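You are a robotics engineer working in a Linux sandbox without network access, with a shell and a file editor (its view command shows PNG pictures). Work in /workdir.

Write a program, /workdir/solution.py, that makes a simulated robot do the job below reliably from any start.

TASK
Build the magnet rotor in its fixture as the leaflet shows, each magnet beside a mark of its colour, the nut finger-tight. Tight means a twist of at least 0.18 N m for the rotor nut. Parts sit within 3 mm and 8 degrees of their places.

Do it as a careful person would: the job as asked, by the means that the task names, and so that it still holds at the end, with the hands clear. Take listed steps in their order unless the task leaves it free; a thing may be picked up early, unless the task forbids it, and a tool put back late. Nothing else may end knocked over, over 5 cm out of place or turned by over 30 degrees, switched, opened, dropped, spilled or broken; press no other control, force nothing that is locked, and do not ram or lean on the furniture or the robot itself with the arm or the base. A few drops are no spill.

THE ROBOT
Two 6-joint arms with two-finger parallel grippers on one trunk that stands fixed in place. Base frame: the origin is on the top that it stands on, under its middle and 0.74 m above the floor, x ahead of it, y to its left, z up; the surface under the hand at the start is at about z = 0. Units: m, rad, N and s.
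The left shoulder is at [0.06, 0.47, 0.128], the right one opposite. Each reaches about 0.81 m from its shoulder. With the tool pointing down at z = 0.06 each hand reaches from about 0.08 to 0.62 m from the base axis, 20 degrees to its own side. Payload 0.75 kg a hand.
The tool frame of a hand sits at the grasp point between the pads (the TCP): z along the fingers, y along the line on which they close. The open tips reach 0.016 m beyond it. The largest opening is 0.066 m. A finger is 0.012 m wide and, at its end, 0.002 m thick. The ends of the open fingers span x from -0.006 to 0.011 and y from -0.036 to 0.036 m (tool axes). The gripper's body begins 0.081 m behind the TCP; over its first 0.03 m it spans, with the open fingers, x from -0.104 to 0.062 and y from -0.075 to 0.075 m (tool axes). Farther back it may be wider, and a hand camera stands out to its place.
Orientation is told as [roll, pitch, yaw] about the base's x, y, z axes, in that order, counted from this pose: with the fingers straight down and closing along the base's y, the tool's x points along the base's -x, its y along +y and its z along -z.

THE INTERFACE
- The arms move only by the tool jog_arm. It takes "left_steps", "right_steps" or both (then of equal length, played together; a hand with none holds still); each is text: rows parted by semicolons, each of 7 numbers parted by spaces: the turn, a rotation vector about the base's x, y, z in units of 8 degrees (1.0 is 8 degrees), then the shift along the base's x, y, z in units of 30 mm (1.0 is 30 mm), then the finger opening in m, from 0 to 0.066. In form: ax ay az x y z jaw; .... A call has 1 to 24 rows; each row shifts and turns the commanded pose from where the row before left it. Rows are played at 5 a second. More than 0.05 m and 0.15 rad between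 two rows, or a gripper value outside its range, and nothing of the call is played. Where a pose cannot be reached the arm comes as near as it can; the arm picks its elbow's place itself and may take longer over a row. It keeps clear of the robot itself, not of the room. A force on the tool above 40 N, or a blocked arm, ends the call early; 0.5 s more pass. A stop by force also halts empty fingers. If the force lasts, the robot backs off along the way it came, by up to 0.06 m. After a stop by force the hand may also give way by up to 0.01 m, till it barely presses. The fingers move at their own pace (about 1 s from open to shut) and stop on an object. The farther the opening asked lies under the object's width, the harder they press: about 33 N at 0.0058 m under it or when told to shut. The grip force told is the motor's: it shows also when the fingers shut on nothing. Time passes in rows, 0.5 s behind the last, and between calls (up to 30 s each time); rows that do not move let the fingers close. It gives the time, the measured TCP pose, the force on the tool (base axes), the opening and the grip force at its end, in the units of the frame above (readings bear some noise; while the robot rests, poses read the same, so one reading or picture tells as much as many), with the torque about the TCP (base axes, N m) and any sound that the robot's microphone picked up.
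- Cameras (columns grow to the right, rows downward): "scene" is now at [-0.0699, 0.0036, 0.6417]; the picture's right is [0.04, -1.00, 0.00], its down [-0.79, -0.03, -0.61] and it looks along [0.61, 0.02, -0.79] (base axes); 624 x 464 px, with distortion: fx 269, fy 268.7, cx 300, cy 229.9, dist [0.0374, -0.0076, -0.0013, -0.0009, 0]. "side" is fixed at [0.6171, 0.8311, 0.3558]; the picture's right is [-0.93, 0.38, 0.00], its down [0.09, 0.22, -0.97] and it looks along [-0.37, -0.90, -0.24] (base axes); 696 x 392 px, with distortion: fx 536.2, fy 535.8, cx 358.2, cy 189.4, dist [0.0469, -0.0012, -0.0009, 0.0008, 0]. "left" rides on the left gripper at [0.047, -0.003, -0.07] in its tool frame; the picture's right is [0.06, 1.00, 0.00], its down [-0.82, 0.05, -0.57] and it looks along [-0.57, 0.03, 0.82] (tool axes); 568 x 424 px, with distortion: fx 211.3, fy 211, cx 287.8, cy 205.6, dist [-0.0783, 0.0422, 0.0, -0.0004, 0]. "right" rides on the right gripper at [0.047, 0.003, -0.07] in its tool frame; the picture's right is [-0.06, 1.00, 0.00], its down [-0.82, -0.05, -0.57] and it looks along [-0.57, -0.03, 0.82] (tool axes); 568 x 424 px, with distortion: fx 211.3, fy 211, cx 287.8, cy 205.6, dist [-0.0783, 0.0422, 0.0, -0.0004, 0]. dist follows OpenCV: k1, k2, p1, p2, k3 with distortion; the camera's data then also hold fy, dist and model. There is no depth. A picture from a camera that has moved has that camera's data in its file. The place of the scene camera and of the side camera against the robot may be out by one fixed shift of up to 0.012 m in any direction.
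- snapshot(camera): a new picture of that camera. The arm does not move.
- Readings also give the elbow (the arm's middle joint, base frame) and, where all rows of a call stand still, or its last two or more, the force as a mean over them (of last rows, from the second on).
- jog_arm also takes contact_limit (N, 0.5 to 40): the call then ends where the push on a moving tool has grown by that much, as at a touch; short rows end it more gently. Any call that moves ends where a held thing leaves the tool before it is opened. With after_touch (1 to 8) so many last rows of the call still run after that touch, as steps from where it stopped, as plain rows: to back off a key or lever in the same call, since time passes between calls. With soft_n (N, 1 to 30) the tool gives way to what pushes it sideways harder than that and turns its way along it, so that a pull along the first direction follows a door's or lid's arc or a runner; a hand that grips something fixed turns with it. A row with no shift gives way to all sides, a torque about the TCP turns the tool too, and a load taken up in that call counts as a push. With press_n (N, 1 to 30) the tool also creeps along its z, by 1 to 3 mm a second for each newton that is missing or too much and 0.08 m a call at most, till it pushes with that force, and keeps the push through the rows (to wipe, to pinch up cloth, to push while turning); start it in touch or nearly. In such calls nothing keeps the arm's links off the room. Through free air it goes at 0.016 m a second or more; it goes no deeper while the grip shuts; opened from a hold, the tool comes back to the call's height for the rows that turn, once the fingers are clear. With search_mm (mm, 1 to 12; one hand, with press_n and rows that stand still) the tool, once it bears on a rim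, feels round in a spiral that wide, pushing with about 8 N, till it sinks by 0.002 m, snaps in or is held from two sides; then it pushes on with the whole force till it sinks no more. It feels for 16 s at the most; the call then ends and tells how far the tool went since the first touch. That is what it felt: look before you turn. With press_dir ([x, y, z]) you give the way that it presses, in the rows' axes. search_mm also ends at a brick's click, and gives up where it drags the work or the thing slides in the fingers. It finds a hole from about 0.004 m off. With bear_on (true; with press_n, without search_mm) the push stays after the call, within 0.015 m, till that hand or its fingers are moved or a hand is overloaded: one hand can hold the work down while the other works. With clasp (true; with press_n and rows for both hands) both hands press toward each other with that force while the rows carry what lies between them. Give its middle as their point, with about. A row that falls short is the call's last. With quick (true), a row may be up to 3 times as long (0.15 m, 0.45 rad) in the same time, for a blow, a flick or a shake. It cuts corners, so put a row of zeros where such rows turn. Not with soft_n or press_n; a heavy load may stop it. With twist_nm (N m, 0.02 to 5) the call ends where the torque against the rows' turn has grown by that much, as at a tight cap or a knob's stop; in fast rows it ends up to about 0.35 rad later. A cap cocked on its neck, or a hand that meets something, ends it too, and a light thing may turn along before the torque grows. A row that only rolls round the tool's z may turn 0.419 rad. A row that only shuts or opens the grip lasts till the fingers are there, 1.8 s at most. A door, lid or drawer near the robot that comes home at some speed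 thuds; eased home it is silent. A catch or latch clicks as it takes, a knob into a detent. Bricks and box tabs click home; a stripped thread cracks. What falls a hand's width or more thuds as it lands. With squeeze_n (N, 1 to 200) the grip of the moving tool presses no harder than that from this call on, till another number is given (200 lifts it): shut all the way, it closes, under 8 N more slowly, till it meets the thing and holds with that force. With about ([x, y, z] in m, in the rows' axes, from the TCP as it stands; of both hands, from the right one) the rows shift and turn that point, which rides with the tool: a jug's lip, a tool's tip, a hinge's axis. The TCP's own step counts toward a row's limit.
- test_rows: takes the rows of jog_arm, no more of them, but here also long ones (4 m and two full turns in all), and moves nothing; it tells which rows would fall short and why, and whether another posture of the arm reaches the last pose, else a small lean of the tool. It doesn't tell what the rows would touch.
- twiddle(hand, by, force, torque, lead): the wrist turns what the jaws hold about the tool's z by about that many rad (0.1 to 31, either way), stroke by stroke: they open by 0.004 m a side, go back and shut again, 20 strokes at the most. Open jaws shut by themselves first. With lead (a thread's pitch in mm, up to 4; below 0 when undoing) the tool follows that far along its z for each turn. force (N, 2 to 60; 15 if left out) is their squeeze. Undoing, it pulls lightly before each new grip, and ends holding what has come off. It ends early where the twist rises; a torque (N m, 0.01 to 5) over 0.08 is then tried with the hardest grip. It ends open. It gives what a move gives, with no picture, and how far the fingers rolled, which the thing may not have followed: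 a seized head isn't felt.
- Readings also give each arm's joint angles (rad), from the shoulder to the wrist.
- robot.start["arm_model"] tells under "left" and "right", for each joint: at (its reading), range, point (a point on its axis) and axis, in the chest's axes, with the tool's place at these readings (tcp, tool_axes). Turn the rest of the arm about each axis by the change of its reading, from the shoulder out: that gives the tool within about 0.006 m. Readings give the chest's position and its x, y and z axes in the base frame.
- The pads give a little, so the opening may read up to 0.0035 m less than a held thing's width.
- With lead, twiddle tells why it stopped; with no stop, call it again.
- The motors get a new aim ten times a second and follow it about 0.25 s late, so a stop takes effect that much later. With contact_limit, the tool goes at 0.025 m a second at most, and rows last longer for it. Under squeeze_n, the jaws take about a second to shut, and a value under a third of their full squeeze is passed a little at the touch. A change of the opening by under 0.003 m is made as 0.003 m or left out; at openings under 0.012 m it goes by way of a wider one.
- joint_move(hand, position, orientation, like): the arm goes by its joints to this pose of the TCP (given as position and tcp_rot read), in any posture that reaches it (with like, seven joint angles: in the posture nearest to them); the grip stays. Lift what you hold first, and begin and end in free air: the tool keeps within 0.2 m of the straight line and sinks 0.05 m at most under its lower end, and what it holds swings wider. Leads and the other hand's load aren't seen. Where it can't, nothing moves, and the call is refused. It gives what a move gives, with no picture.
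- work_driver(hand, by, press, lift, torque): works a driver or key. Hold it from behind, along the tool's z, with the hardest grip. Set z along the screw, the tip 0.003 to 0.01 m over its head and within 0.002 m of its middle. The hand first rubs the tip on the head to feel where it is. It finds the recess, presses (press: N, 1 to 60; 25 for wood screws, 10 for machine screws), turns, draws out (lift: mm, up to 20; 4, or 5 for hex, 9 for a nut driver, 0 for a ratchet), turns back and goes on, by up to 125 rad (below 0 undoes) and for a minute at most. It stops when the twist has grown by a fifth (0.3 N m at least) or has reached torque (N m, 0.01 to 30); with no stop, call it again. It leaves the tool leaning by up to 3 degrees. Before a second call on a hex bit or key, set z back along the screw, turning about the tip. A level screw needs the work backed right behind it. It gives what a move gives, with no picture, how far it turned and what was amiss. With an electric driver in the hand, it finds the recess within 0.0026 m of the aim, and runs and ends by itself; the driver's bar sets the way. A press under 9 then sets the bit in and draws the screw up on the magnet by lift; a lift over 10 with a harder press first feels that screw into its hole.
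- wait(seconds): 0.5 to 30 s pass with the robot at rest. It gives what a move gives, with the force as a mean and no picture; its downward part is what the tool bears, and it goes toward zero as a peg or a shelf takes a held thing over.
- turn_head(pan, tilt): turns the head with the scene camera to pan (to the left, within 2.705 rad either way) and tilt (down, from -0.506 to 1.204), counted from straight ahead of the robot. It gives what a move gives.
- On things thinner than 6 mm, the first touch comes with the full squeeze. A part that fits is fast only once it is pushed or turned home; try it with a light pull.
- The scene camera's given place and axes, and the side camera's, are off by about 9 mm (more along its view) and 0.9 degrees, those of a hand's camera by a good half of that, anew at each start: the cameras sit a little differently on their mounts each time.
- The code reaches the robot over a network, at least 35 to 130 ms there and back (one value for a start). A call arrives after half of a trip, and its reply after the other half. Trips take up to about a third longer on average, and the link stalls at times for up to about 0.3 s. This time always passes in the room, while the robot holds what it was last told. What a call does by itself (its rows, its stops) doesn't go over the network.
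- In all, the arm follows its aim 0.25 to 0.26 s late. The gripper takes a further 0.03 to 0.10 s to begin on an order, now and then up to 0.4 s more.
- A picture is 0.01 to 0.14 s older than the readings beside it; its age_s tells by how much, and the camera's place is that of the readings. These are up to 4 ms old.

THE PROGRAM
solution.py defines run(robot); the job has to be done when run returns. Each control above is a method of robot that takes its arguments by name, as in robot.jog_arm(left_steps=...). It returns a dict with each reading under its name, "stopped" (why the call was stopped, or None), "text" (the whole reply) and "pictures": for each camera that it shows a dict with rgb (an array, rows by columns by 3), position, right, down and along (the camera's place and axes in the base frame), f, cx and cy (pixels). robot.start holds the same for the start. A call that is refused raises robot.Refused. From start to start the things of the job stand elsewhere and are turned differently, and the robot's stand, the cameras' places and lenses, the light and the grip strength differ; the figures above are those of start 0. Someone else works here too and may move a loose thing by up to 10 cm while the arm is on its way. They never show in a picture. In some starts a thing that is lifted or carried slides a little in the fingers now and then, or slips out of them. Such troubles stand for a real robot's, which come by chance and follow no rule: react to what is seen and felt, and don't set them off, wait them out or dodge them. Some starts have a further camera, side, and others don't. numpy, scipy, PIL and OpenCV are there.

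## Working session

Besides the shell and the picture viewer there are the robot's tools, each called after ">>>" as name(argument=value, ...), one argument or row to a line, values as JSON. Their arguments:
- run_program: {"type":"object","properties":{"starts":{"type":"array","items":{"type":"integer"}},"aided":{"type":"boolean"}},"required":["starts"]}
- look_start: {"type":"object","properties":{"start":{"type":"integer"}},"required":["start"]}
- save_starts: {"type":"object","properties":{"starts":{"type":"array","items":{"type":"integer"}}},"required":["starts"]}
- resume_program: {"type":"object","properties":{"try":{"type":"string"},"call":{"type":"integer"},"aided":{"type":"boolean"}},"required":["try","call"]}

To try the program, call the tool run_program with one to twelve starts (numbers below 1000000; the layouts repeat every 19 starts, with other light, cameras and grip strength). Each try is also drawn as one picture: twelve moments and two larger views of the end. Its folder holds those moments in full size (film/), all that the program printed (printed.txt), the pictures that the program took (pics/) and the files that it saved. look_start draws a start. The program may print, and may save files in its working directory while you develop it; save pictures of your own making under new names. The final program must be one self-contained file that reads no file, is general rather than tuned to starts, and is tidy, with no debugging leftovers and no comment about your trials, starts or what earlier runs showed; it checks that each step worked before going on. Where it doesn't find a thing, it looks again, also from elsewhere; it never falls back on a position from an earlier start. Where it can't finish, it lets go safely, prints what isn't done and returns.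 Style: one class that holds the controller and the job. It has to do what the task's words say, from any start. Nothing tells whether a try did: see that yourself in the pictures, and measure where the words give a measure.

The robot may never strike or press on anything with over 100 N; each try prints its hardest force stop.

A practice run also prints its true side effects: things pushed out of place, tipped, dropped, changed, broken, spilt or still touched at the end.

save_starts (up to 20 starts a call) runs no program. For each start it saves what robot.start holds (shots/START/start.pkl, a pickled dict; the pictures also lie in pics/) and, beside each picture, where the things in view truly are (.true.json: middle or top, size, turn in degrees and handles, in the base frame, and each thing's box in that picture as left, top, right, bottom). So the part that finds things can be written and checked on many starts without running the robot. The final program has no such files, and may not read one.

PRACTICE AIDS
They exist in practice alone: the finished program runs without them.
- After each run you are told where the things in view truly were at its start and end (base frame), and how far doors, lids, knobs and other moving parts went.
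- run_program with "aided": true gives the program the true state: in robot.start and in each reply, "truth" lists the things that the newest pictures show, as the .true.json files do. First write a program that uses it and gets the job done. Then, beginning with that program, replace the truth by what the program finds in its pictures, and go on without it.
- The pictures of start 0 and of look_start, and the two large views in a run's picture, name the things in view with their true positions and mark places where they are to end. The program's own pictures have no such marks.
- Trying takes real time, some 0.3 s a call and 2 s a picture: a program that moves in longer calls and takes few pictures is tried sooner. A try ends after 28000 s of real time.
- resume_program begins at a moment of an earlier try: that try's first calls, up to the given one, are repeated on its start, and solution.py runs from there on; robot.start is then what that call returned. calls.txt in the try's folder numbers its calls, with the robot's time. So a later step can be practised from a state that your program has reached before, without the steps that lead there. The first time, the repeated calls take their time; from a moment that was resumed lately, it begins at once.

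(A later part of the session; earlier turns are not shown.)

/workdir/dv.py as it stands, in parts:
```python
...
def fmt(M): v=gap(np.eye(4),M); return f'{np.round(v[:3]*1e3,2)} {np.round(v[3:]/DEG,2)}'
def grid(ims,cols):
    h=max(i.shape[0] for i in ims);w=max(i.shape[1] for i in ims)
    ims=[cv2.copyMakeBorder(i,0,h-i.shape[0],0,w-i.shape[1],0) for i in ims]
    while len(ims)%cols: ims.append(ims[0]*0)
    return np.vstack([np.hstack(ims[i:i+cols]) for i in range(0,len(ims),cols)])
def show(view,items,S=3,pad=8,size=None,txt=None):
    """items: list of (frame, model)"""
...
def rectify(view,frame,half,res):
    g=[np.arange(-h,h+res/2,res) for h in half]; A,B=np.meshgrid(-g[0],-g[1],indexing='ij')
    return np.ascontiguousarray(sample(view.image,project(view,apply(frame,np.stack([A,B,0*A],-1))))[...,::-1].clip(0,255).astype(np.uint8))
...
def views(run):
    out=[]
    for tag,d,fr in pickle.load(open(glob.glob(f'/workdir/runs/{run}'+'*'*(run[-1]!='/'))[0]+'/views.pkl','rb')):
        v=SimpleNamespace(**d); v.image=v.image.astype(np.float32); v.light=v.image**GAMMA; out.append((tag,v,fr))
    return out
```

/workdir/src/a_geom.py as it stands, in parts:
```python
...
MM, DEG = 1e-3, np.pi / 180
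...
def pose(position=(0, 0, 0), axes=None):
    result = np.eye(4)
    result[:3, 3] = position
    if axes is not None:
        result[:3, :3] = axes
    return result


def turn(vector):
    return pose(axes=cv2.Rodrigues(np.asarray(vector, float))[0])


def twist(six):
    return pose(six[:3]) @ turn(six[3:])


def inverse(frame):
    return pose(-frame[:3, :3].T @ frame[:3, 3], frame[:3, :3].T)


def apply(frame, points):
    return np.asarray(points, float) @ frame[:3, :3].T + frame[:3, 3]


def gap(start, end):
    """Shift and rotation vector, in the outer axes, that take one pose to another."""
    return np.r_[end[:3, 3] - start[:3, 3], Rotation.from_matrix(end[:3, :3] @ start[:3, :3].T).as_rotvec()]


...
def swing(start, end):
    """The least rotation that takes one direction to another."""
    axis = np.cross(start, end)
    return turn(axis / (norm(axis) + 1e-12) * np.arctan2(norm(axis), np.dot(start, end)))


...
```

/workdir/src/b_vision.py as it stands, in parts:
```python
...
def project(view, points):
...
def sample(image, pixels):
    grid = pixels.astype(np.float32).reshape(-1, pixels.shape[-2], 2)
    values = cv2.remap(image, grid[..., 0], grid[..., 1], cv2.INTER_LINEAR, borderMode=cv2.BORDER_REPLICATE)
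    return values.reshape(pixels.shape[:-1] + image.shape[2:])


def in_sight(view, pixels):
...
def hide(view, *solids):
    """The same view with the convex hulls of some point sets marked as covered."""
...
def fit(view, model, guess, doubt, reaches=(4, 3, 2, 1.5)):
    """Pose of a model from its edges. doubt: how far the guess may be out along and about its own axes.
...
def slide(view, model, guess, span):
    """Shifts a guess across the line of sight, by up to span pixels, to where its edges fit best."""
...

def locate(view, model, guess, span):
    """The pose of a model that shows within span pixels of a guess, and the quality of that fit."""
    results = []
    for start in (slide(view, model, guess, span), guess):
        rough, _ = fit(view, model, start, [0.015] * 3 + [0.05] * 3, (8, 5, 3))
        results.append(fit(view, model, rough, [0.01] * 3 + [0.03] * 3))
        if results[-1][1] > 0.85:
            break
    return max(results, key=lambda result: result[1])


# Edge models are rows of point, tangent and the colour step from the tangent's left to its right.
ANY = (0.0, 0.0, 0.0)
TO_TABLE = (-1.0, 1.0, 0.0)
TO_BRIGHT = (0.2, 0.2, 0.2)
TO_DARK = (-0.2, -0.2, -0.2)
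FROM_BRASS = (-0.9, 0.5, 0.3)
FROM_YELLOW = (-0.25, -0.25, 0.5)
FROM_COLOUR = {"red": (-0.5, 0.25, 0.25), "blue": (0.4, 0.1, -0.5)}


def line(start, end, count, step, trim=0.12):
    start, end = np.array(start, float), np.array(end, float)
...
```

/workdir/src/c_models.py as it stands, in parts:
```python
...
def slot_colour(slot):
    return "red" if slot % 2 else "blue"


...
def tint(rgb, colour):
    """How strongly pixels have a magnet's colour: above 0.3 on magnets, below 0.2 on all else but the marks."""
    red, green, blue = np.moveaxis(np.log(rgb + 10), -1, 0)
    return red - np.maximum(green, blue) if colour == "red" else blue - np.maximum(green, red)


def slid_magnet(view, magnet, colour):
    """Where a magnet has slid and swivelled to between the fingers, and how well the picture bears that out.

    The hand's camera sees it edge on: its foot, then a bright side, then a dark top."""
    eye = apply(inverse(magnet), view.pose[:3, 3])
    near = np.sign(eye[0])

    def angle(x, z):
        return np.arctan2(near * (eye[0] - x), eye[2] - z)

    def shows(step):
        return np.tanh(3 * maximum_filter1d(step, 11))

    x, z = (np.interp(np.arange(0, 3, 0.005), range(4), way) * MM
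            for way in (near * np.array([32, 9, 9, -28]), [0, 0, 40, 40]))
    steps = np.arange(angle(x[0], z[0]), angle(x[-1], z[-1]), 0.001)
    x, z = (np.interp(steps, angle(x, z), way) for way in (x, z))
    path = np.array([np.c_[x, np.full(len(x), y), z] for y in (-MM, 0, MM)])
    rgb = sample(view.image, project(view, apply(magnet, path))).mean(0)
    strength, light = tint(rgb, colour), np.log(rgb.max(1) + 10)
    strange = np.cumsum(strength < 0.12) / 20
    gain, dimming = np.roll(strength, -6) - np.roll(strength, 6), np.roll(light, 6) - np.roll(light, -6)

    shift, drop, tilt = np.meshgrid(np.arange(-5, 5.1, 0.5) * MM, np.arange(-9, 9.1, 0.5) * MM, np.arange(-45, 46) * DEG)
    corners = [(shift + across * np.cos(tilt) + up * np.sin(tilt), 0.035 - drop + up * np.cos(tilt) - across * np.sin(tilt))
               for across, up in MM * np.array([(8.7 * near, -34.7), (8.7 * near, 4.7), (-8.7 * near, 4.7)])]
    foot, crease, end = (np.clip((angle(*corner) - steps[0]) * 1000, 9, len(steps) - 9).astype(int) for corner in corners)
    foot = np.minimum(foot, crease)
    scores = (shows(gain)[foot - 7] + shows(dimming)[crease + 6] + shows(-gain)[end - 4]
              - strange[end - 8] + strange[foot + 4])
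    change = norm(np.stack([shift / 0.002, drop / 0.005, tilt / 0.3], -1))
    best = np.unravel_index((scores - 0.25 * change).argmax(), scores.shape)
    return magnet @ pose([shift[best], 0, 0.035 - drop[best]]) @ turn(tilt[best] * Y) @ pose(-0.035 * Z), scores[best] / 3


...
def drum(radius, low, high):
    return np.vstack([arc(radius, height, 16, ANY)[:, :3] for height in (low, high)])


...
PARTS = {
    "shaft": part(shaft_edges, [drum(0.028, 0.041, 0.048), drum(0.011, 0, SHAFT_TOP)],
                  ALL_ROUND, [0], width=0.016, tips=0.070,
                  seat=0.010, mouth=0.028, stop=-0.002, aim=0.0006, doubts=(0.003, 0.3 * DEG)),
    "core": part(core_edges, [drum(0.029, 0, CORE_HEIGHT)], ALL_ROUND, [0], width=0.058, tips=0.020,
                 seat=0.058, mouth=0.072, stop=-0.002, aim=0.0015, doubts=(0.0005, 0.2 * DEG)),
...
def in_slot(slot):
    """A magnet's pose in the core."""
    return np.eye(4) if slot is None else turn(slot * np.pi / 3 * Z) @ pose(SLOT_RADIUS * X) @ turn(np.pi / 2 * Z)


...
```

View /workdir/v/a.png

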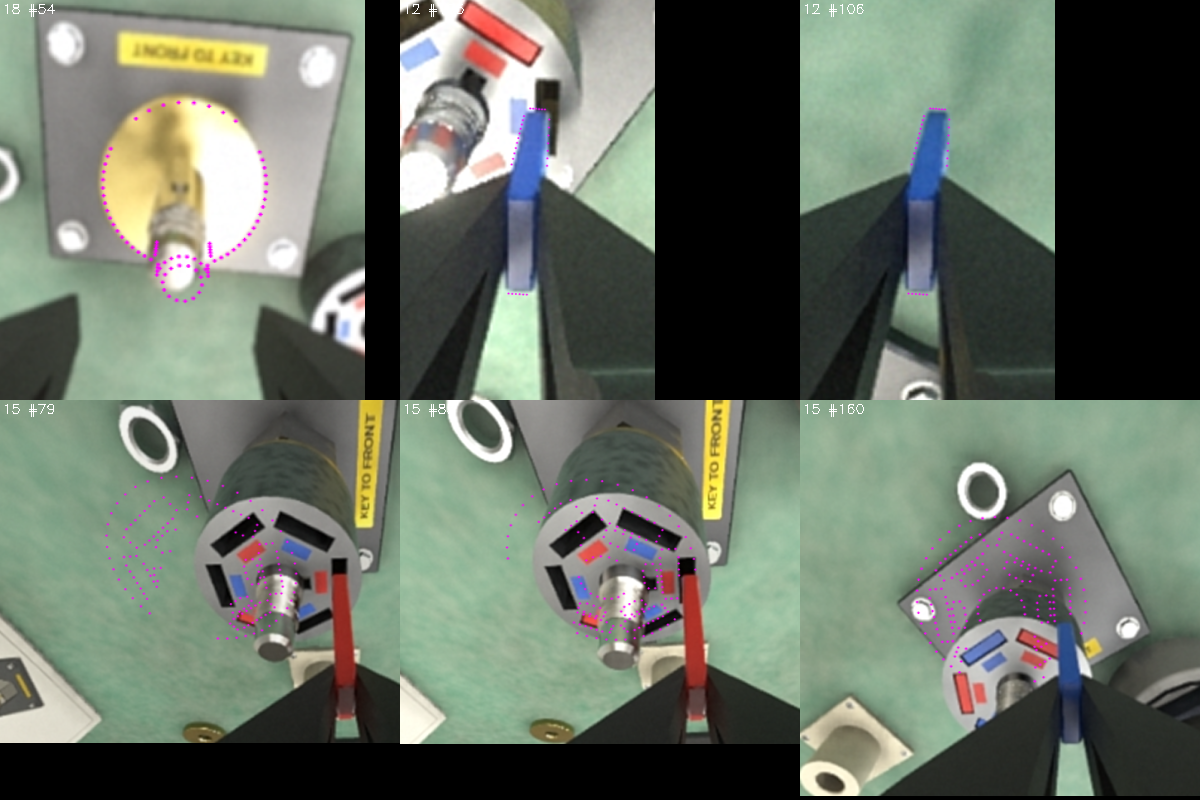

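```bash
cd /workdir && grep -n -E ' r (rotor|core|tray)|surprise|=====|calib' runs/030_start15/log.txt | sed -n 1,60p | cut -c1-150
```

```text
1:4 calibrate_camera True [ 1.  -6.5  8.3] [ 0.7  0.2 -0.3]
2:6 calibrate_camera True [-0.1  8.2 -6.9] [-0.1 -0.2 -0.3]
3:===== shaft None [0]
26:===== shaft None [1]
60:===== core None [2]
79:===== red 1 [3]
81:259 sight #46 r rotor_edges2() q0.64 [ 2.4 13.6  0. ] [-0.  0. -0.]
83:   surprise 21 [-0.   0.  -0.   3.4 -0.4  0. ] now [ 0.  -0.6  0.   2.9  0.1  0. ]
84:263 sight #47 r tray_edges q0.96 [-16.1   7.8   0.7] [-0.1 -0.7  0.2]
91:292 sight #52 r core_edges0 q0.13 NONE [128.7  35.9  57.8] [ 0.9  0.8 -0.2]
92:292 sight #53 r core_edges0 q0.93 [-20.    8.8   0. ] [-0.  -0.  -0.3]
94:296 sight #55 r core_edges0 q0.15 NONE [128.5  35.8  56.5] [-1.8 -1.7 -3. ]
95:296 sight #56 r core_edges0 q0.84 [-19.8   7.5   0.1] [ 0.1  0.1 -0.4]
98:301 sight #58 r core_edges0 q0.14 NONE [126.8  37.5  52.5] [-0.4 -0.6 -1.5]
99:301 sight #59 r core_edges0 q0.85 [-19.9   7.1  -0. ] [ 0.1  0.1 -0.6]
101:304 sight #61 r core_edges0 q0.13 NONE [127.7  34.5  54.7] [-1.3 -0.5 -3.5]
102:304 sight #62 r core_edges0 q0.81 [-19.8   6.9  -0.1] [ 0.1  0.3 -0.7]
106:321 sight #63 r core_edges0 q0.13 NONE [127.9  38.   52.5] [-0.   0.4  2. ]
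107:321 sight #64 r core_edges0 q0.88 [-19.5   7.2  -0. ] [ 0.  -0.1 -1.3]
109:===== red 3 [4]
112:331 sight #65 r tray_edges q1.00 [ 3.4  4.3 -0.1] [0.  0.4 0. ]
118:===== red 3 [5]
120:357 sight #68 r tray_edges q1.00 [0.8 0.1 0.2] [-0.2  0.2 -0. ]
128:388 sight #73 r core_edges1 q0.18 NONE [118.2  39.6  57.2] [-1.1  0.2 -1.8]
129:388 sight #74 r core_edges1 q0.98 [-19.5  18.3   0.2] [-0.1 -0.   0.2]
131:391 sight #76 r core_edges1 q0.21 NONE [124.9  51.   55. ] [-0.6  1.1 -1.5]
132:391 sight #77 r core_edges1 q0.88 [-21.1  13.9  -0.1] [ 0.3  0.  -0.5]
135:404 sight #79 r core_edges1 q0.17 NONE [127.5  52.2  63.9] [ 0.3 -2.8 -0.4]
136:404 sight #80 r core_edges1 q0.84 [-19.4  14.2  -0.1] [0.2 0.1 0.6]
138:406 sight #82 r core_edges1 q0.14 NONE [125.6  46.3  60.3] [-0.1 -1.2 -0.7]
139:406 sight #83 r core_edges1 q0.21 NONE [110.2  55.2  59.9] [-0.2  0.6  0.4]
144:===== red 3 [6]
166:===== red 5 [7]
168:526 sight #98 r tray_edges q0.93 [-3.6  8.2  0.3] [-0.2  0.2  1. ]
175:551 sight #103 r core_edges2 q0.17 NONE [117.7  36.9  57.6] [ 0.4 -0.3 -2.1]
176:551 sight #104 r core_edges2 q0.85 [-18.5   7.8  -0. ] [0.  0.  1.3]
178:554 sight #106 r core_edges2 q0.87 [-19.5   9.6   0.1] [-0.2 -0.4  0.5]
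181:558 sight #108 r core_edges2 q0.24 NONE [130.2  61.1  57.8] [ 0.2  0.2 -2.6]
182:558 sight #109 r core_edges2 q0.88 [-20.    9.6  -0.1] [ 0.1 -0.1  0.9]
184:560 sight #111 r core_edges2 q0.23 NONE [128.6  59.9  57.3] [-0.1 -0.3  2.7]
185:560 sight #112 r core_edges2 q0.87 [-20.2   9.4  -0.1] [0.1 0.2 1. ]
188:565 sight #114 r core_edges2 q0.22 NONE [127.9  49.6  47.6] [ 0.3  0.2 -0.4]
189:565 sight #115 r core_edges2 q0.87 [-19.8   9.3   0.1] [-0.1  0.1  0.9]
191:567 sight #117 r core_edges2 q0.21 NONE [126.3  47.1  53.4] [ 0.8  1.  -0.9]
192:567 sight #118 r core_edges2 q0.88 [-19.5   9.4   0.2] [-0.2  0.1  1. ]
195:571 sight #120 r core_edges2 q0.24 NONE [127.4  47.3  54.1] [ 0.1 -0.3  2. ]
196:571 sight #121 r core_edges2 q0.87 [-19.6   9.5  -0. ] [0.1 0.  1. ]
198:573 sight #123 r core_edges2 q0.28 NONE [130.6  62.   57. ] [ 0.2 -0.2 -1.7]
199:573 sight #124 r core_edges2 q0.86 [-19.8   9.6  -0. ] [-0.   0.3  1.1]
203:590 sight #125 r core_edges2 q0.21 NONE [120.5  42.5  56.6] [ 1.1  0.  -0.4]
204:590 sight #126 r core_edges2 q0.89 [-19.2   9.5  -0.1] [ 0.1 -0.1  1. ]
206:===== blue 0 [8]
208:595 sight #127 r tray_edges q0.92 [-1.7 -7.1 -0.4] [ 0.9 -0.2  0.4]
215:622 sight #132 r core_edges3 q0.24 NONE [133.1  38.2  58.3] [-0.4  1.  -0.7]
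216:622 sight #133 r core_edges3 q0.75 [-20.7   9.3   0. ] [-0.  -0.   0.9]
218:625 sight #135 r core_edges3 q0.22 NONE [125.   44.6  56.9] [-0.4 -1.1  0.7]
219:625 sight #136 r core_edges3 q0.80 [-20.2   9.3  -0.1] [0.1 0.1 0.9]
222:632 sight #138 r core_edges3 q0.25 NONE [124.1  46.6  58.3] [-0.   1.3 -1. ]
223:632 sight #139 r core_edges3 q0.81 [-20.2   8.8   0. ] [0.1 0.2 0.8]
225:635 sight #141 r core_edges3 q0.25 NONE [124.4  46.4  58.4] [ 0.3  0.3 -0.8]
```

```bash
cd /workdir && python - <<'EOF'
from dv import *
V=views('030_start15'); out=[]
for i in (46,):
    t,v,fr=V[i]; out.append(show(v,[(fr[0],partial(rotor_edges,built=['shaft','core']))],S=2,pad=60,size=500,txt=f'15 #{i}')); print(fmt(fr[0]),fmt(fr[2]))
cv2.imwrite('v/a.png',grid(out,1))
EOF
grep -h 'rotor_edges' runs/0{23,30}_*/log.txt | grep -o ' q[01]\.[0-9]' | sort | uniq -c; grep -h 'sight .* r \|sight .* l ' runs/0{23,30}_*/log.txt | grep -v NONE| awk '{print $5,substr($6,2,3)}' | sed 's/[0-9()]* / /; s/edges[0-9.]*/edges/' | sort | uniq -c | awk '{a[$2]=a[$2]" "$3":"$1} END{for(k in a)print k,a[k]}'
```

```text
[124.43  43.61   0.  ] [-0.    0.01 -0.  ] [122.01  25.   167.82] [-63.86 168.    -0.57]
      1  q0.4
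      2  q0.5
      3  q0.6
      2  q0.7
     49  q0.8
    122  q0.9
     73  q1.0
ring_edges  0.8:14 0.9:10
magnet_edgesblue  0.9:6 1.0:4
core_edges  0.7:5 0.8:45 0.9:186 1.0:59
magnet_edgesred0.  0.7:7 0.8:16 0.9:34 1.0:21
magnet_edgesblue0.  0.7:5 0.8:21 0.9:34 1.0:14
nut_edges  0.5:1 0.6:14 0.7:21 0.8:9 0.9:4
magnet_edgesred  0.9:1 1.0:10
shaft_edges  0.5:1 0.7:8 0.8:133 0.9:71
tray_edges  0.7:2 0.8:7 0.9:42 1.0:4
rotor_edges  0.5:2 0.6:3 0.7:2 0.8:49 0.9:122 1.0:73
```

View /workdir/v/a.png

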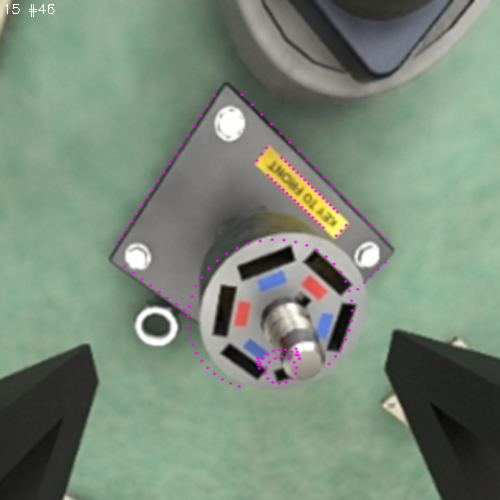

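```bash
cd /workdir && sed -n 19,32p runs/030_start15/log.txt | cut -c1-200; grep -h -A3 'left the tool' runs/030_start15/log.txt runs/023_start[234]/log.txt | grep -E 'survey|sight' | cut -c1-200; grep -h ' held #' runs/0{23,30}_*/log.txt | python -c "
import sys,re,numpy as np
for l in sys.stdin:
    a,b=[np.array(x.split(),float) for x in re.findall(r'\[(.*?)\]',l)]
    if abs(a).max()>2.2 or abs(b[:2]).max()>3.5 or abs(b[2])>6: print(l.strip())
"
```

```text
48 plan_pick shaft left direct=True lean 0
58 sight #12 l shaft_edges q0.88 [ 1.8  1.4 -0.8] [-0.  0.  0.]
60 sight #13 l shaft_edges q0.85 [-0.3  0.  -0. ] [-0. -0. -0.]
60 sink None (0.3,-0.0,2.8|5) F5 e2.51
62 sink None (0.3,-0.0,2.8|5) (0.8,0.4,1.0|5) (0.7,0.2,-1.0|6) F6 e2.52
66 held #14 shaft q0.91 w15.3 [ 0.4 -0.2  0.1] [ 0.2 -0.  -0. ]
!!!!! the left arm was stopped: stopped in row 5 (left hand): the held thing left the tool; the commanded pose is now the measured one ['fp2', 'fit_part', 'mount', 'g', 'travel', 'glide', 'play']
===== shaft None [1]
77 survey fixture[122  30] tray[  86 -184] stand[106 202] shaft[164 292] core[252 118] ring[270 322] nut[188  12]
77 plan_pick shaft left direct=True lean 0
84 sight #15 l shaft_edges q0.88 [-0.8  1.5  0.6] [ 0.1 -0.   0. ]
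89 sight #16 l shaft_edges q0.90 [-0.7  0.7 -0.8] [-0.1  0.  -0. ]
91 sight #17 l shaft_edges q0.92 [0.7 0.  0.1] [-0. -0.  0.]
93 sight #18 l shaft_edges q0.94 [ 0.6 -0.8 -0.1] [ 0.   0.2 -0.1]
77 survey fixture[122  30] tray[  86 -184] stand[106 202] shaft[164 292] core[252 118] ring[270 322] nut[188  12]
357 sight #68 r tray_edges q1.00 [0.8 0.1 0.2] [-0.2  0.2 -0. ]
1008 survey fixture[122  30] tray[  70 -172] stand[106 202] nut[236  14]
1049 survey fixture[122  30] tray[  70 -172] stand[106 202] nut[236  14]
302 survey fixture[312 -52] tray[ 272 -264] stand[298 126] core[316 256] ring[412 -18] nut[ 376 -238]
72 held #17 shaft q0.88 w15.3 [-0.2  0.  -0.1] [ 0.4 -0.  10. ]
147 held #30 core q0.98 w57.1 [-0.   0.1 -5.6] [ 0.2  0.  -2.4]
76 held #17 shaft q0.84 w15.3 [ 0.4 -0.3  0. ] [-0.2 -0.2 10. ]
77 held #19 shaft q0.92 w15.3 [ 0.   0.2 -0. ] [  0.1   0.  -10. ]
84 held #18 shaft q0.85 w15.4 [-1.   0.8 -1.2] [  0.4   0.4 -14. ]
179 held #37 shaft q0.89 w15.4 [ 0.1 -0.2  0.1] [-0.1 -0.1 12. ]
181 held #39 shaft q0.93 w15.4 [0.2 0.2 0.2] [  0.1  -0.2 -12. ]
185 held #41 shaft q0.88 w15.4 [ 0.1 -0.3  0.1] [-0.2 -0.1 12. ]
187 held #43 shaft q0.90 w15.4 [-0.   0.3 -0. ] [  0.2   0.1 -18. ]
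194 held #45 shaft q0.75 w15.4 [-0.2 -0.3 -0.3] [-0.1  0.3 18. ]
202 held #49 shaft q0.89 w15.4 [-0.2  0.1 -0. ] [  0.1   0.1 -10. ]
388 held #72 red q0.81 w3.9 [5.9 0.1 0.3] [ 0.  -8.6 -0.1]
391 held #75 red q0.88 w3.9 [10.3 -0.1  1.4] [ -0.2 -15.6  -0.4]
930 held #184 nut q0.83 w23.1 [-2.6 -0.1 -2.7] [ 0.5  0.  -0. ]
86 held #18 shaft q0.88 w15.2 [ 1.  -0.1 -0.2] [ -0.   -0.4 -10. ]
64 held #16 shaft q0.95 w15.3 [-0.  -0.7  0.2] [-0.2  0.  10. ]
405 held #66 red q0.79 w3.8 [-0.9  0.  -3.7] [0.3 0.2 0. ]
74 held #17 shaft q0.84 w15.2 [ 0.6 -0.2  0.4] [-0.1 -0.4 10. ]
158 held #30 core q1.00 w57.4 [ 0.2  0.4 -7.3] [ 0.8 -0.5  2.4]
313 held #51 red q1.00 w3.8 [ 0.5 -0.2 -2.5] [-0.2  0.3  0.1]
631 held #111 ring q0.86 w55.1 [-0.5  0.5 -2.3] [-0.9  0.9  0. ]
```

```bash
cd /workdir && python - <<'EOF'
p='src/b_vision.py'; s=open(p).read()
old=s[s.index('def locate('):s.index('# Edge models are rows')]
new='''def locate(view, model, guess, span):
    """The pose of a model that shows within span pixels of a guess, and the quality of that fit.

    The guess may be out by a shift, by a turn of the camera, or by a tilt."""
    def starts():
        eye, slid = view.pose[:3, 3], slide(view, model, guess, span)
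        yield from (slid, guess, pose(eye) @ swing(guess[:3, 3] - eye, slid[:3, 3] - eye) @ pose(-eye) @ guess)
        if best[1] < 0.7:
            yield from (slide(view, model, guess @ turn(3 * DEG * axis), span) for axis in (X, Y, -X, -Y))

    best = guess, 0.0
    for start in starts():
        rough, _ = fit(view, model, start, [0.015] * 3 + [0.05] * 3, (8, 5, 3))
        seen, quality = fit(view, model, rough, [0.01] * 3 + [0.03] * 3)
        if quality > best[1] + 0.03:
            best = seen, quality
        if best[1] > 0.85:
            break
    return best


'''
s=s.replace(old,new); open(p,'w').write(s)
EOF
python - <<'EOF'
from dv import *
import time
V=views('030_start15')
t,v,fr=V[46]; t0=time.time()
g=pose([.122,.030,0]); s,q=locate(v,partial(rotor_edges,built=['shaft','core']),g,55); print(fmt(s),q,time.time()-t0)
V=views('030_start12'); ims=[]
for i in (104,105,106):
    t,v,fr=V[i]; s,q=slid_magnet(v,fr[0],'blue'); print(i,fmt(inverse(fr[0])@s),q)
    eye=apply(inverse(fr[0]),v.pose[:3,3]); near=np.sign(eye[0])
    x,z=(np.interp(np.arange(0,3,.05),range(4),w)*MM for w in (near*np.array([22,9,9,-18]),[0,0,40,40]))
    rgb=sample(v.image,project(v,apply(fr[0],np.c_[x,0*x,z][None])))[0]; print(np.round(tint(rgb,'blue'),2)[14::2]); print(rgb[45:56:3].astype(int).tolist())
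EOF
```

```text
[124.91  43.53   3.01] [-1.2  -3.08  0.12] 0.9294871794871795 1.068272352218628
104 [-0.61  0.    0.01] [-0.  1. -0.] 0.7763233184814453
[-0.15 -0.16 -0.16 -0.06  0.35  0.44  0.47  0.5   0.51  0.5   0.53  0.5   0.51  0.51  0.43  0.41  0.31  0.28  0.29  0.23 -0.15 -0.15 -0.15]
[[37, 45, 69], [49, 55, 76], [69, 79, 107], [163, 197, 167]]
105 [-4.08  0.   -8.47] [-0. 10. -0.] 0.3093368411064148
[-0.15 -0.14 -0.12  0.2   0.49  0.56  0.56  0.56  0.57  0.58  0.58  0.58  0.58  0.48  0.19  0.16  0.13  0.11  0.11  0.13 -0.17 -0.17 -0.17]
[[97, 100, 117], [140, 141, 159], [156, 159, 184], [204, 244, 205]]
106 [-0.61  0.    0.01] [-0.  1.  0.] 0.46037432352701835
[-0.15 -0.15 -0.14 -0.06  0.39  0.49  0.51  0.54  0.54  0.55  0.56  0.57  0.59  0.53  0.28  0.28  0.18  0.11  0.14  0.14 -0.16 -0.15 -0.17]
[[73, 76, 97], [123, 126, 142], [132, 141, 165], [144, 172, 145]]
```

```bash
cd /workdir && python - <<'EOF'
p='src/c_models.py'; s=open(p).read()
s=s.replace("    strange = np.cumsum(strength < 0.12) / 20\n","    no_side, no_top = np.cumsum(strength < np.array([[0.15], [-0.02]]), 1) / 20\n")
s=s.replace("""              - strange[end - 8] + strange[foot + 4])""","""              - np.abs(no_side[crease - 4] - no_side[foot + 4]) - np.abs(no_top[end - 8] - no_top[crease]))""")
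s=s.replace("its foot, then a bright side, then a dark top.","its foot, then a bright side, then a dull top.")
open(p,'w').write(s)
EOF
cat > t6.py <<'EOF'
from dv import *
import sys
rng=np.random.default_rng(0); Q=[];D=[]
for run in sorted(glob.glob('runs/023_*')+glob.glob('runs/030_*')):
    V=views(run[5:]+'/')
    for i,(t,v,fr) in enumerate(V):
        if t in('held red','held blue'):
            g=fr[0]@pose(.035*Z)@twist(np.array([rng.normal()*.001,0,rng.normal()*.002,0,rng.normal()*.08,0]))@pose(-.035*Z)
            s,q=slid_magnet(v,g,t[5:]); s,q2=fit(v,PARTS[t[5:]].edges,s,[0.001,0.0004,0.002,0.01,0.05,0.01],(2,1.5))
            d=gap(np.eye(4),inverse(fr[0])@s); Q.append(q); D.append(d)
            if q<.55 or abs(d[0])>.002 or abs(d[2])>.003: print(run[5:],i,t,f'{q:.2f} {q2:.2f}',fmt(inverse(fr[0])@s))
print(len(Q),np.percentile(Q,[0,5,50]),np.std(D,0)*[1e3,1e3,1e3,57,57,57])
EOF
python t6.py
```

```text
023_start2 106 held blue -0.27 0.00 [27.54  0.    4.48] [ -0.   -50.43  -0.  ]
023_start3 53 held red 0.93 0.57 [ 2.35 -0.01 -1.61] [ 0.09 -1.6   0.01]
023_start3 67 held red 0.91 0.85 [0.29 0.25 3.12] [-0.03 -3.7  -0.07]
023_start3 74 held red 0.82 0.81 [-0.03 -0.11 -3.32] [-0.29  1.49 -0.01]
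023_start3 113 held blue 0.72 0.87 [ 0.54 -0.34 -3.18] [0.42 1.27 0.16]
023_start5 43 held red 0.87 0.41 [-2.89 -0.16  3.43] [0.14 0.58 0.05]
302 [-0.27212888  0.68990377  0.84761115] [1.67784195 0.14459666 1.23809632 0.1816324  3.13294715 0.08096512]
```

```bash
cd /workdir && cat > t7.py <<'EOF'
from dv import *
import re
order=(1,3,5,0,2,4); R=[]; ims=[]
for run in sorted(glob.glob('runs/023_*')+glob.glob('runs/030_*')):
    V=views(run[5:]+'/'); L=open(run+'/log.txt').read()
    post={int(m) for m in re.findall(r'sight #(\d+) . core_edges\d q[\d.]+ \[.*\n\d+ sight_in_slot',L)}
    for i in post:
        t,v,fr=V[i]; n=int(t[-1])
        for k,slot in enumerate(order):
            if k<n: continue
            seat=fr[0]@in_slot(slot); pts=np.array([[(x,y,40) for x in np.linspace(-6,6,7)] for y in (-1,0,1)])*MM
            px=project(v,apply(seat,pts)); ok=in_sight(v,px)
            if ok.mean()<.5: continue
            rgb=np.median(sample(v.image,px)[ok],0); ref=np.median(sample(v.image,project(v,apply(seat,pts*[1,.3,1]-5.2*MM*Y)))[ok],0)
            R.append((k==n,slot%2,tint(rgb,slot_colour(slot)),rgb.max(),ref.max(),ok.mean()))
            if k==n and len(ims)<24 and i%3==0: ims.append(cv2.resize(rectify(v,seat@pose(.04*Z),(.022,.014),.0002),None,fx=.9,fy=.9))
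R=np.array(R)
for f in (0,1):
  for c in (0,1):
    r=R[(R[:,0]==f)&(R[:,1]==c)]; print('filled',f,'red',c,len(r),'tint',np.percentile(r[:,2],[0,5,50,95,100]).round(2),'max',np.percentile(r[:,3],[0,5,50,95,100]).round(),'rel',np.percentile(r[:,3]/r[:,4],[0,5,50,95,100]).round(2),r[:,5].min())
cv2.imwrite('v/a.png',grid(ims,8))
EOF
python t7.py
```

```text
filled 0 red 0 74 tint [-0.54 -0.47 -0.3  -0.08 -0.03] max [ 14.  19.  28.  55. 239.] rel [0.09 0.09 0.15 0.3  1.26] 0.5238095238095238
filled 0 red 1 15 tint [-0.12 -0.05  0.08  0.13  0.16] max [ 21.  22.  33. 118. 254.] rel [0.11 0.12 0.18 0.47 1.  ] 1.0
filled 1 red 0 23 tint [0.41 0.44 0.49 0.58 0.6 ] max [151. 155. 201. 233. 240.] rel [0.98 1.01 1.24 1.45 1.63] 1.0
filled 1 red 1 26 tint [0.39 0.75 0.94 1.23 1.29] max [166. 173. 203. 251. 255.] rel [0.93 1.02 1.27 1.9  2.08] 0.7142857142857143
```

View /workdir/v/a.png

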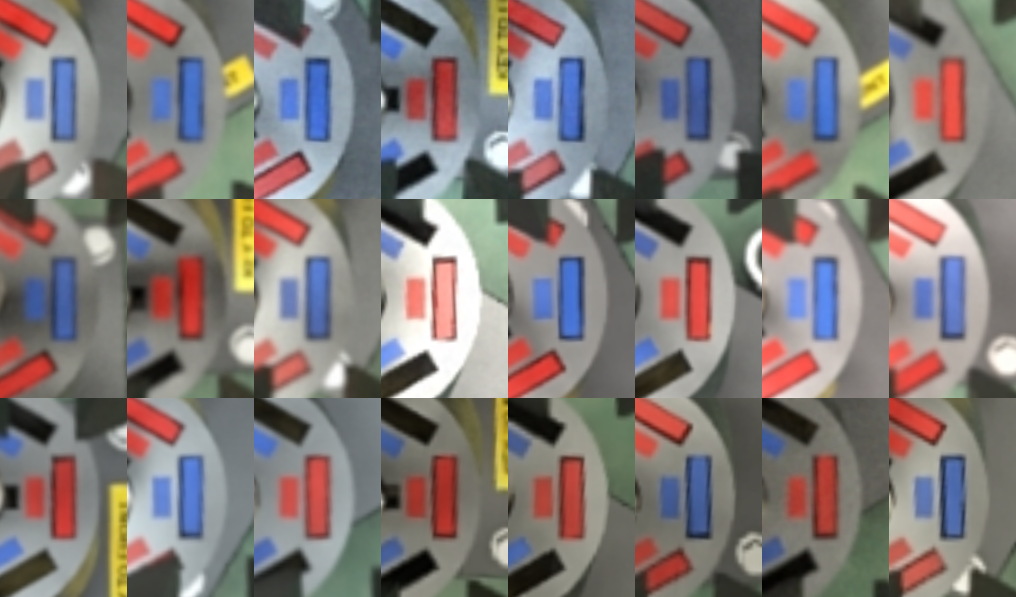

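```bash
cd /workdir && cat > t8.py <<'EOF'
from dv import *
import re,collections
R=collections.defaultdict(list)
def on_rotor(view,rotor,name):
    item=PARTS[name]; view,seat=hide(view,apply(rotor,drum(0.006,0.126,0.13))) if name!='shaft' else view,rotor@pose(item.seat*Z)
    doubt,reaches=([0.0005,0.0005,0.002,0.025,0.025,0.04],(6,3,2,1.5)) if name in('shaft','core') else ([0.0005,0.0005,0.002]+[0.01]*3,(3,2,1.5))
    seen,q=max((fit(view,item.edges,seat@pose(h*Z),doubt,reaches) for h in np.arange(0,item.mouth+.002,.002)),key=lambda r:r[1])
    return q,(inverse(seat)@seen)[2,3]*1e3
for run in sorted(glob.glob('runs/023_*')+glob.glob('runs/030_*')):
    V=views(run[5:]+'/'); L=open(run+'/log.txt').read()
    post=re.findall(r'sight #(\d+) . rotor_edges\S+ q[\d.]+ \[.*\n(?:\d+ sight_on_rotor (\w+)|!!!!! the (shaft))',L)
    nuts=[int(i) for i,n,_ in post if n=='nut']
    for i,n,n2 in post:
        n=n or n2; i=int(i); t,v,fr=V[i]
        if n=='nut' and i not in(nuts[0],nuts[-1]): continue
        R[n+'+'].append(on_rotor(v,fr[0],n))
        nx={'shaft':'core','core':'ring','ring':'nut'}.get(n)
        if nx: R[nx+'-'].append(on_rotor(v,fr[0],nx))
    for i,(t,v,fr) in enumerate(V):
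        if t=='rotor_edges0()': R['shaft-'].append(on_rotor(v,fr[0],'shaft')); break
for k,r in sorted(R.items()): print(k,' '.join(f'{q:.2f}/{h:.1f}' for q,h in r))
EOF
python t8.py
```

```text
core+ 0.99/-1.1 0.99/-1.1 0.98/-1.4 0.98/-0.8 0.98/-1.3 0.99/-0.8 0.98/-0.5 0.98/-1.4 0.98/-0.6
core- 0.21/1.2 0.19/1.2 0.14/71.3 0.16/4.5 0.17/73.8 0.19/0.4 0.22/1.1 0.18/6.4 0.11/35.3 0.12/50.7 0.11/71.8 0.16/4.4
nut+ 0.79/10.1 0.73/0.7 0.80/10.4 0.77/2.0 0.69/10.0 0.61/0.7 0.81/10.4 0.82/0.8 0.56/9.5 0.76/1.0 0.67/11.5 0.73/1.4 0.64/10.2 0.70/0.9
nut- 0.52/5.8 0.48/0.1 0.39/4.9 0.41/-0.2 0.39/-0.6 0.32/9.6 0.67/-0.3 0.46/0.3
ring+ 0.79/-2.4 0.81/-2.1 0.78/-2.2 0.75/-2.0 0.83/-2.1 0.64/-3.9 0.85/-3.0 0.82/-1.6
ring- 0.29/-1.7 0.33/-1.9 0.29/6.3 0.23/6.6 0.22/-1.4 0.27/-1.1 0.29/1.0 0.19/26.6 0.27/-1.3
shaft+ 0.86/-0.0 0.86/-0.9 0.86/-0.9 0.83/-1.7 0.88/-0.7 0.83/0.1 0.79/0.2 0.86/-0.2 0.65/-0.5 0.87/-0.5 0.83/-0.5 0.83/-1.2
shaft- 0.26/10.6 0.30/6.6 0.23/1.3 0.26/23.7 0.24/12.7 0.24/25.9 0.28/25.4 0.15/-0.2 0.27/2.1 0.27/7.2 0.24/7.5 0.20/5.0
```

```bash
cd /workdir && ls && wc -l src/*.py
```

```text
b1.pkl
b1.py
b10.pkl
b10.py
b2.py
b3.py
b4.py
b5.pkl
b5.py
b6.pkl
b6.py
b7.py
b8.pkl
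b8.py
b9.py
build.py
crop.py
d1.py
d10.py
d2.py
d3.py
d4.py
d5.py
d6.py
d7.py
d8.py
d9.py
devbase.py
devhook.py
dv.py
geo.py
mont.py
pics
resume.py
runs
shots
sm.sh
solution.py
src
src_old
start0
t1.py
t10.py
t11.py
t12.py
t13.py
t14.py
t15.py
t16.py
t2.py
t3.py
t4.py
t5.py
t6.py
t7.py
t8.py
t9.py
v
   81 src/a_geom.py
  205 src/b_vision.py
  277 src/c_models.py
   95 src/c_search.py
  253 src/d_arm.py
  599 src/e_job.py
 1510 total
```

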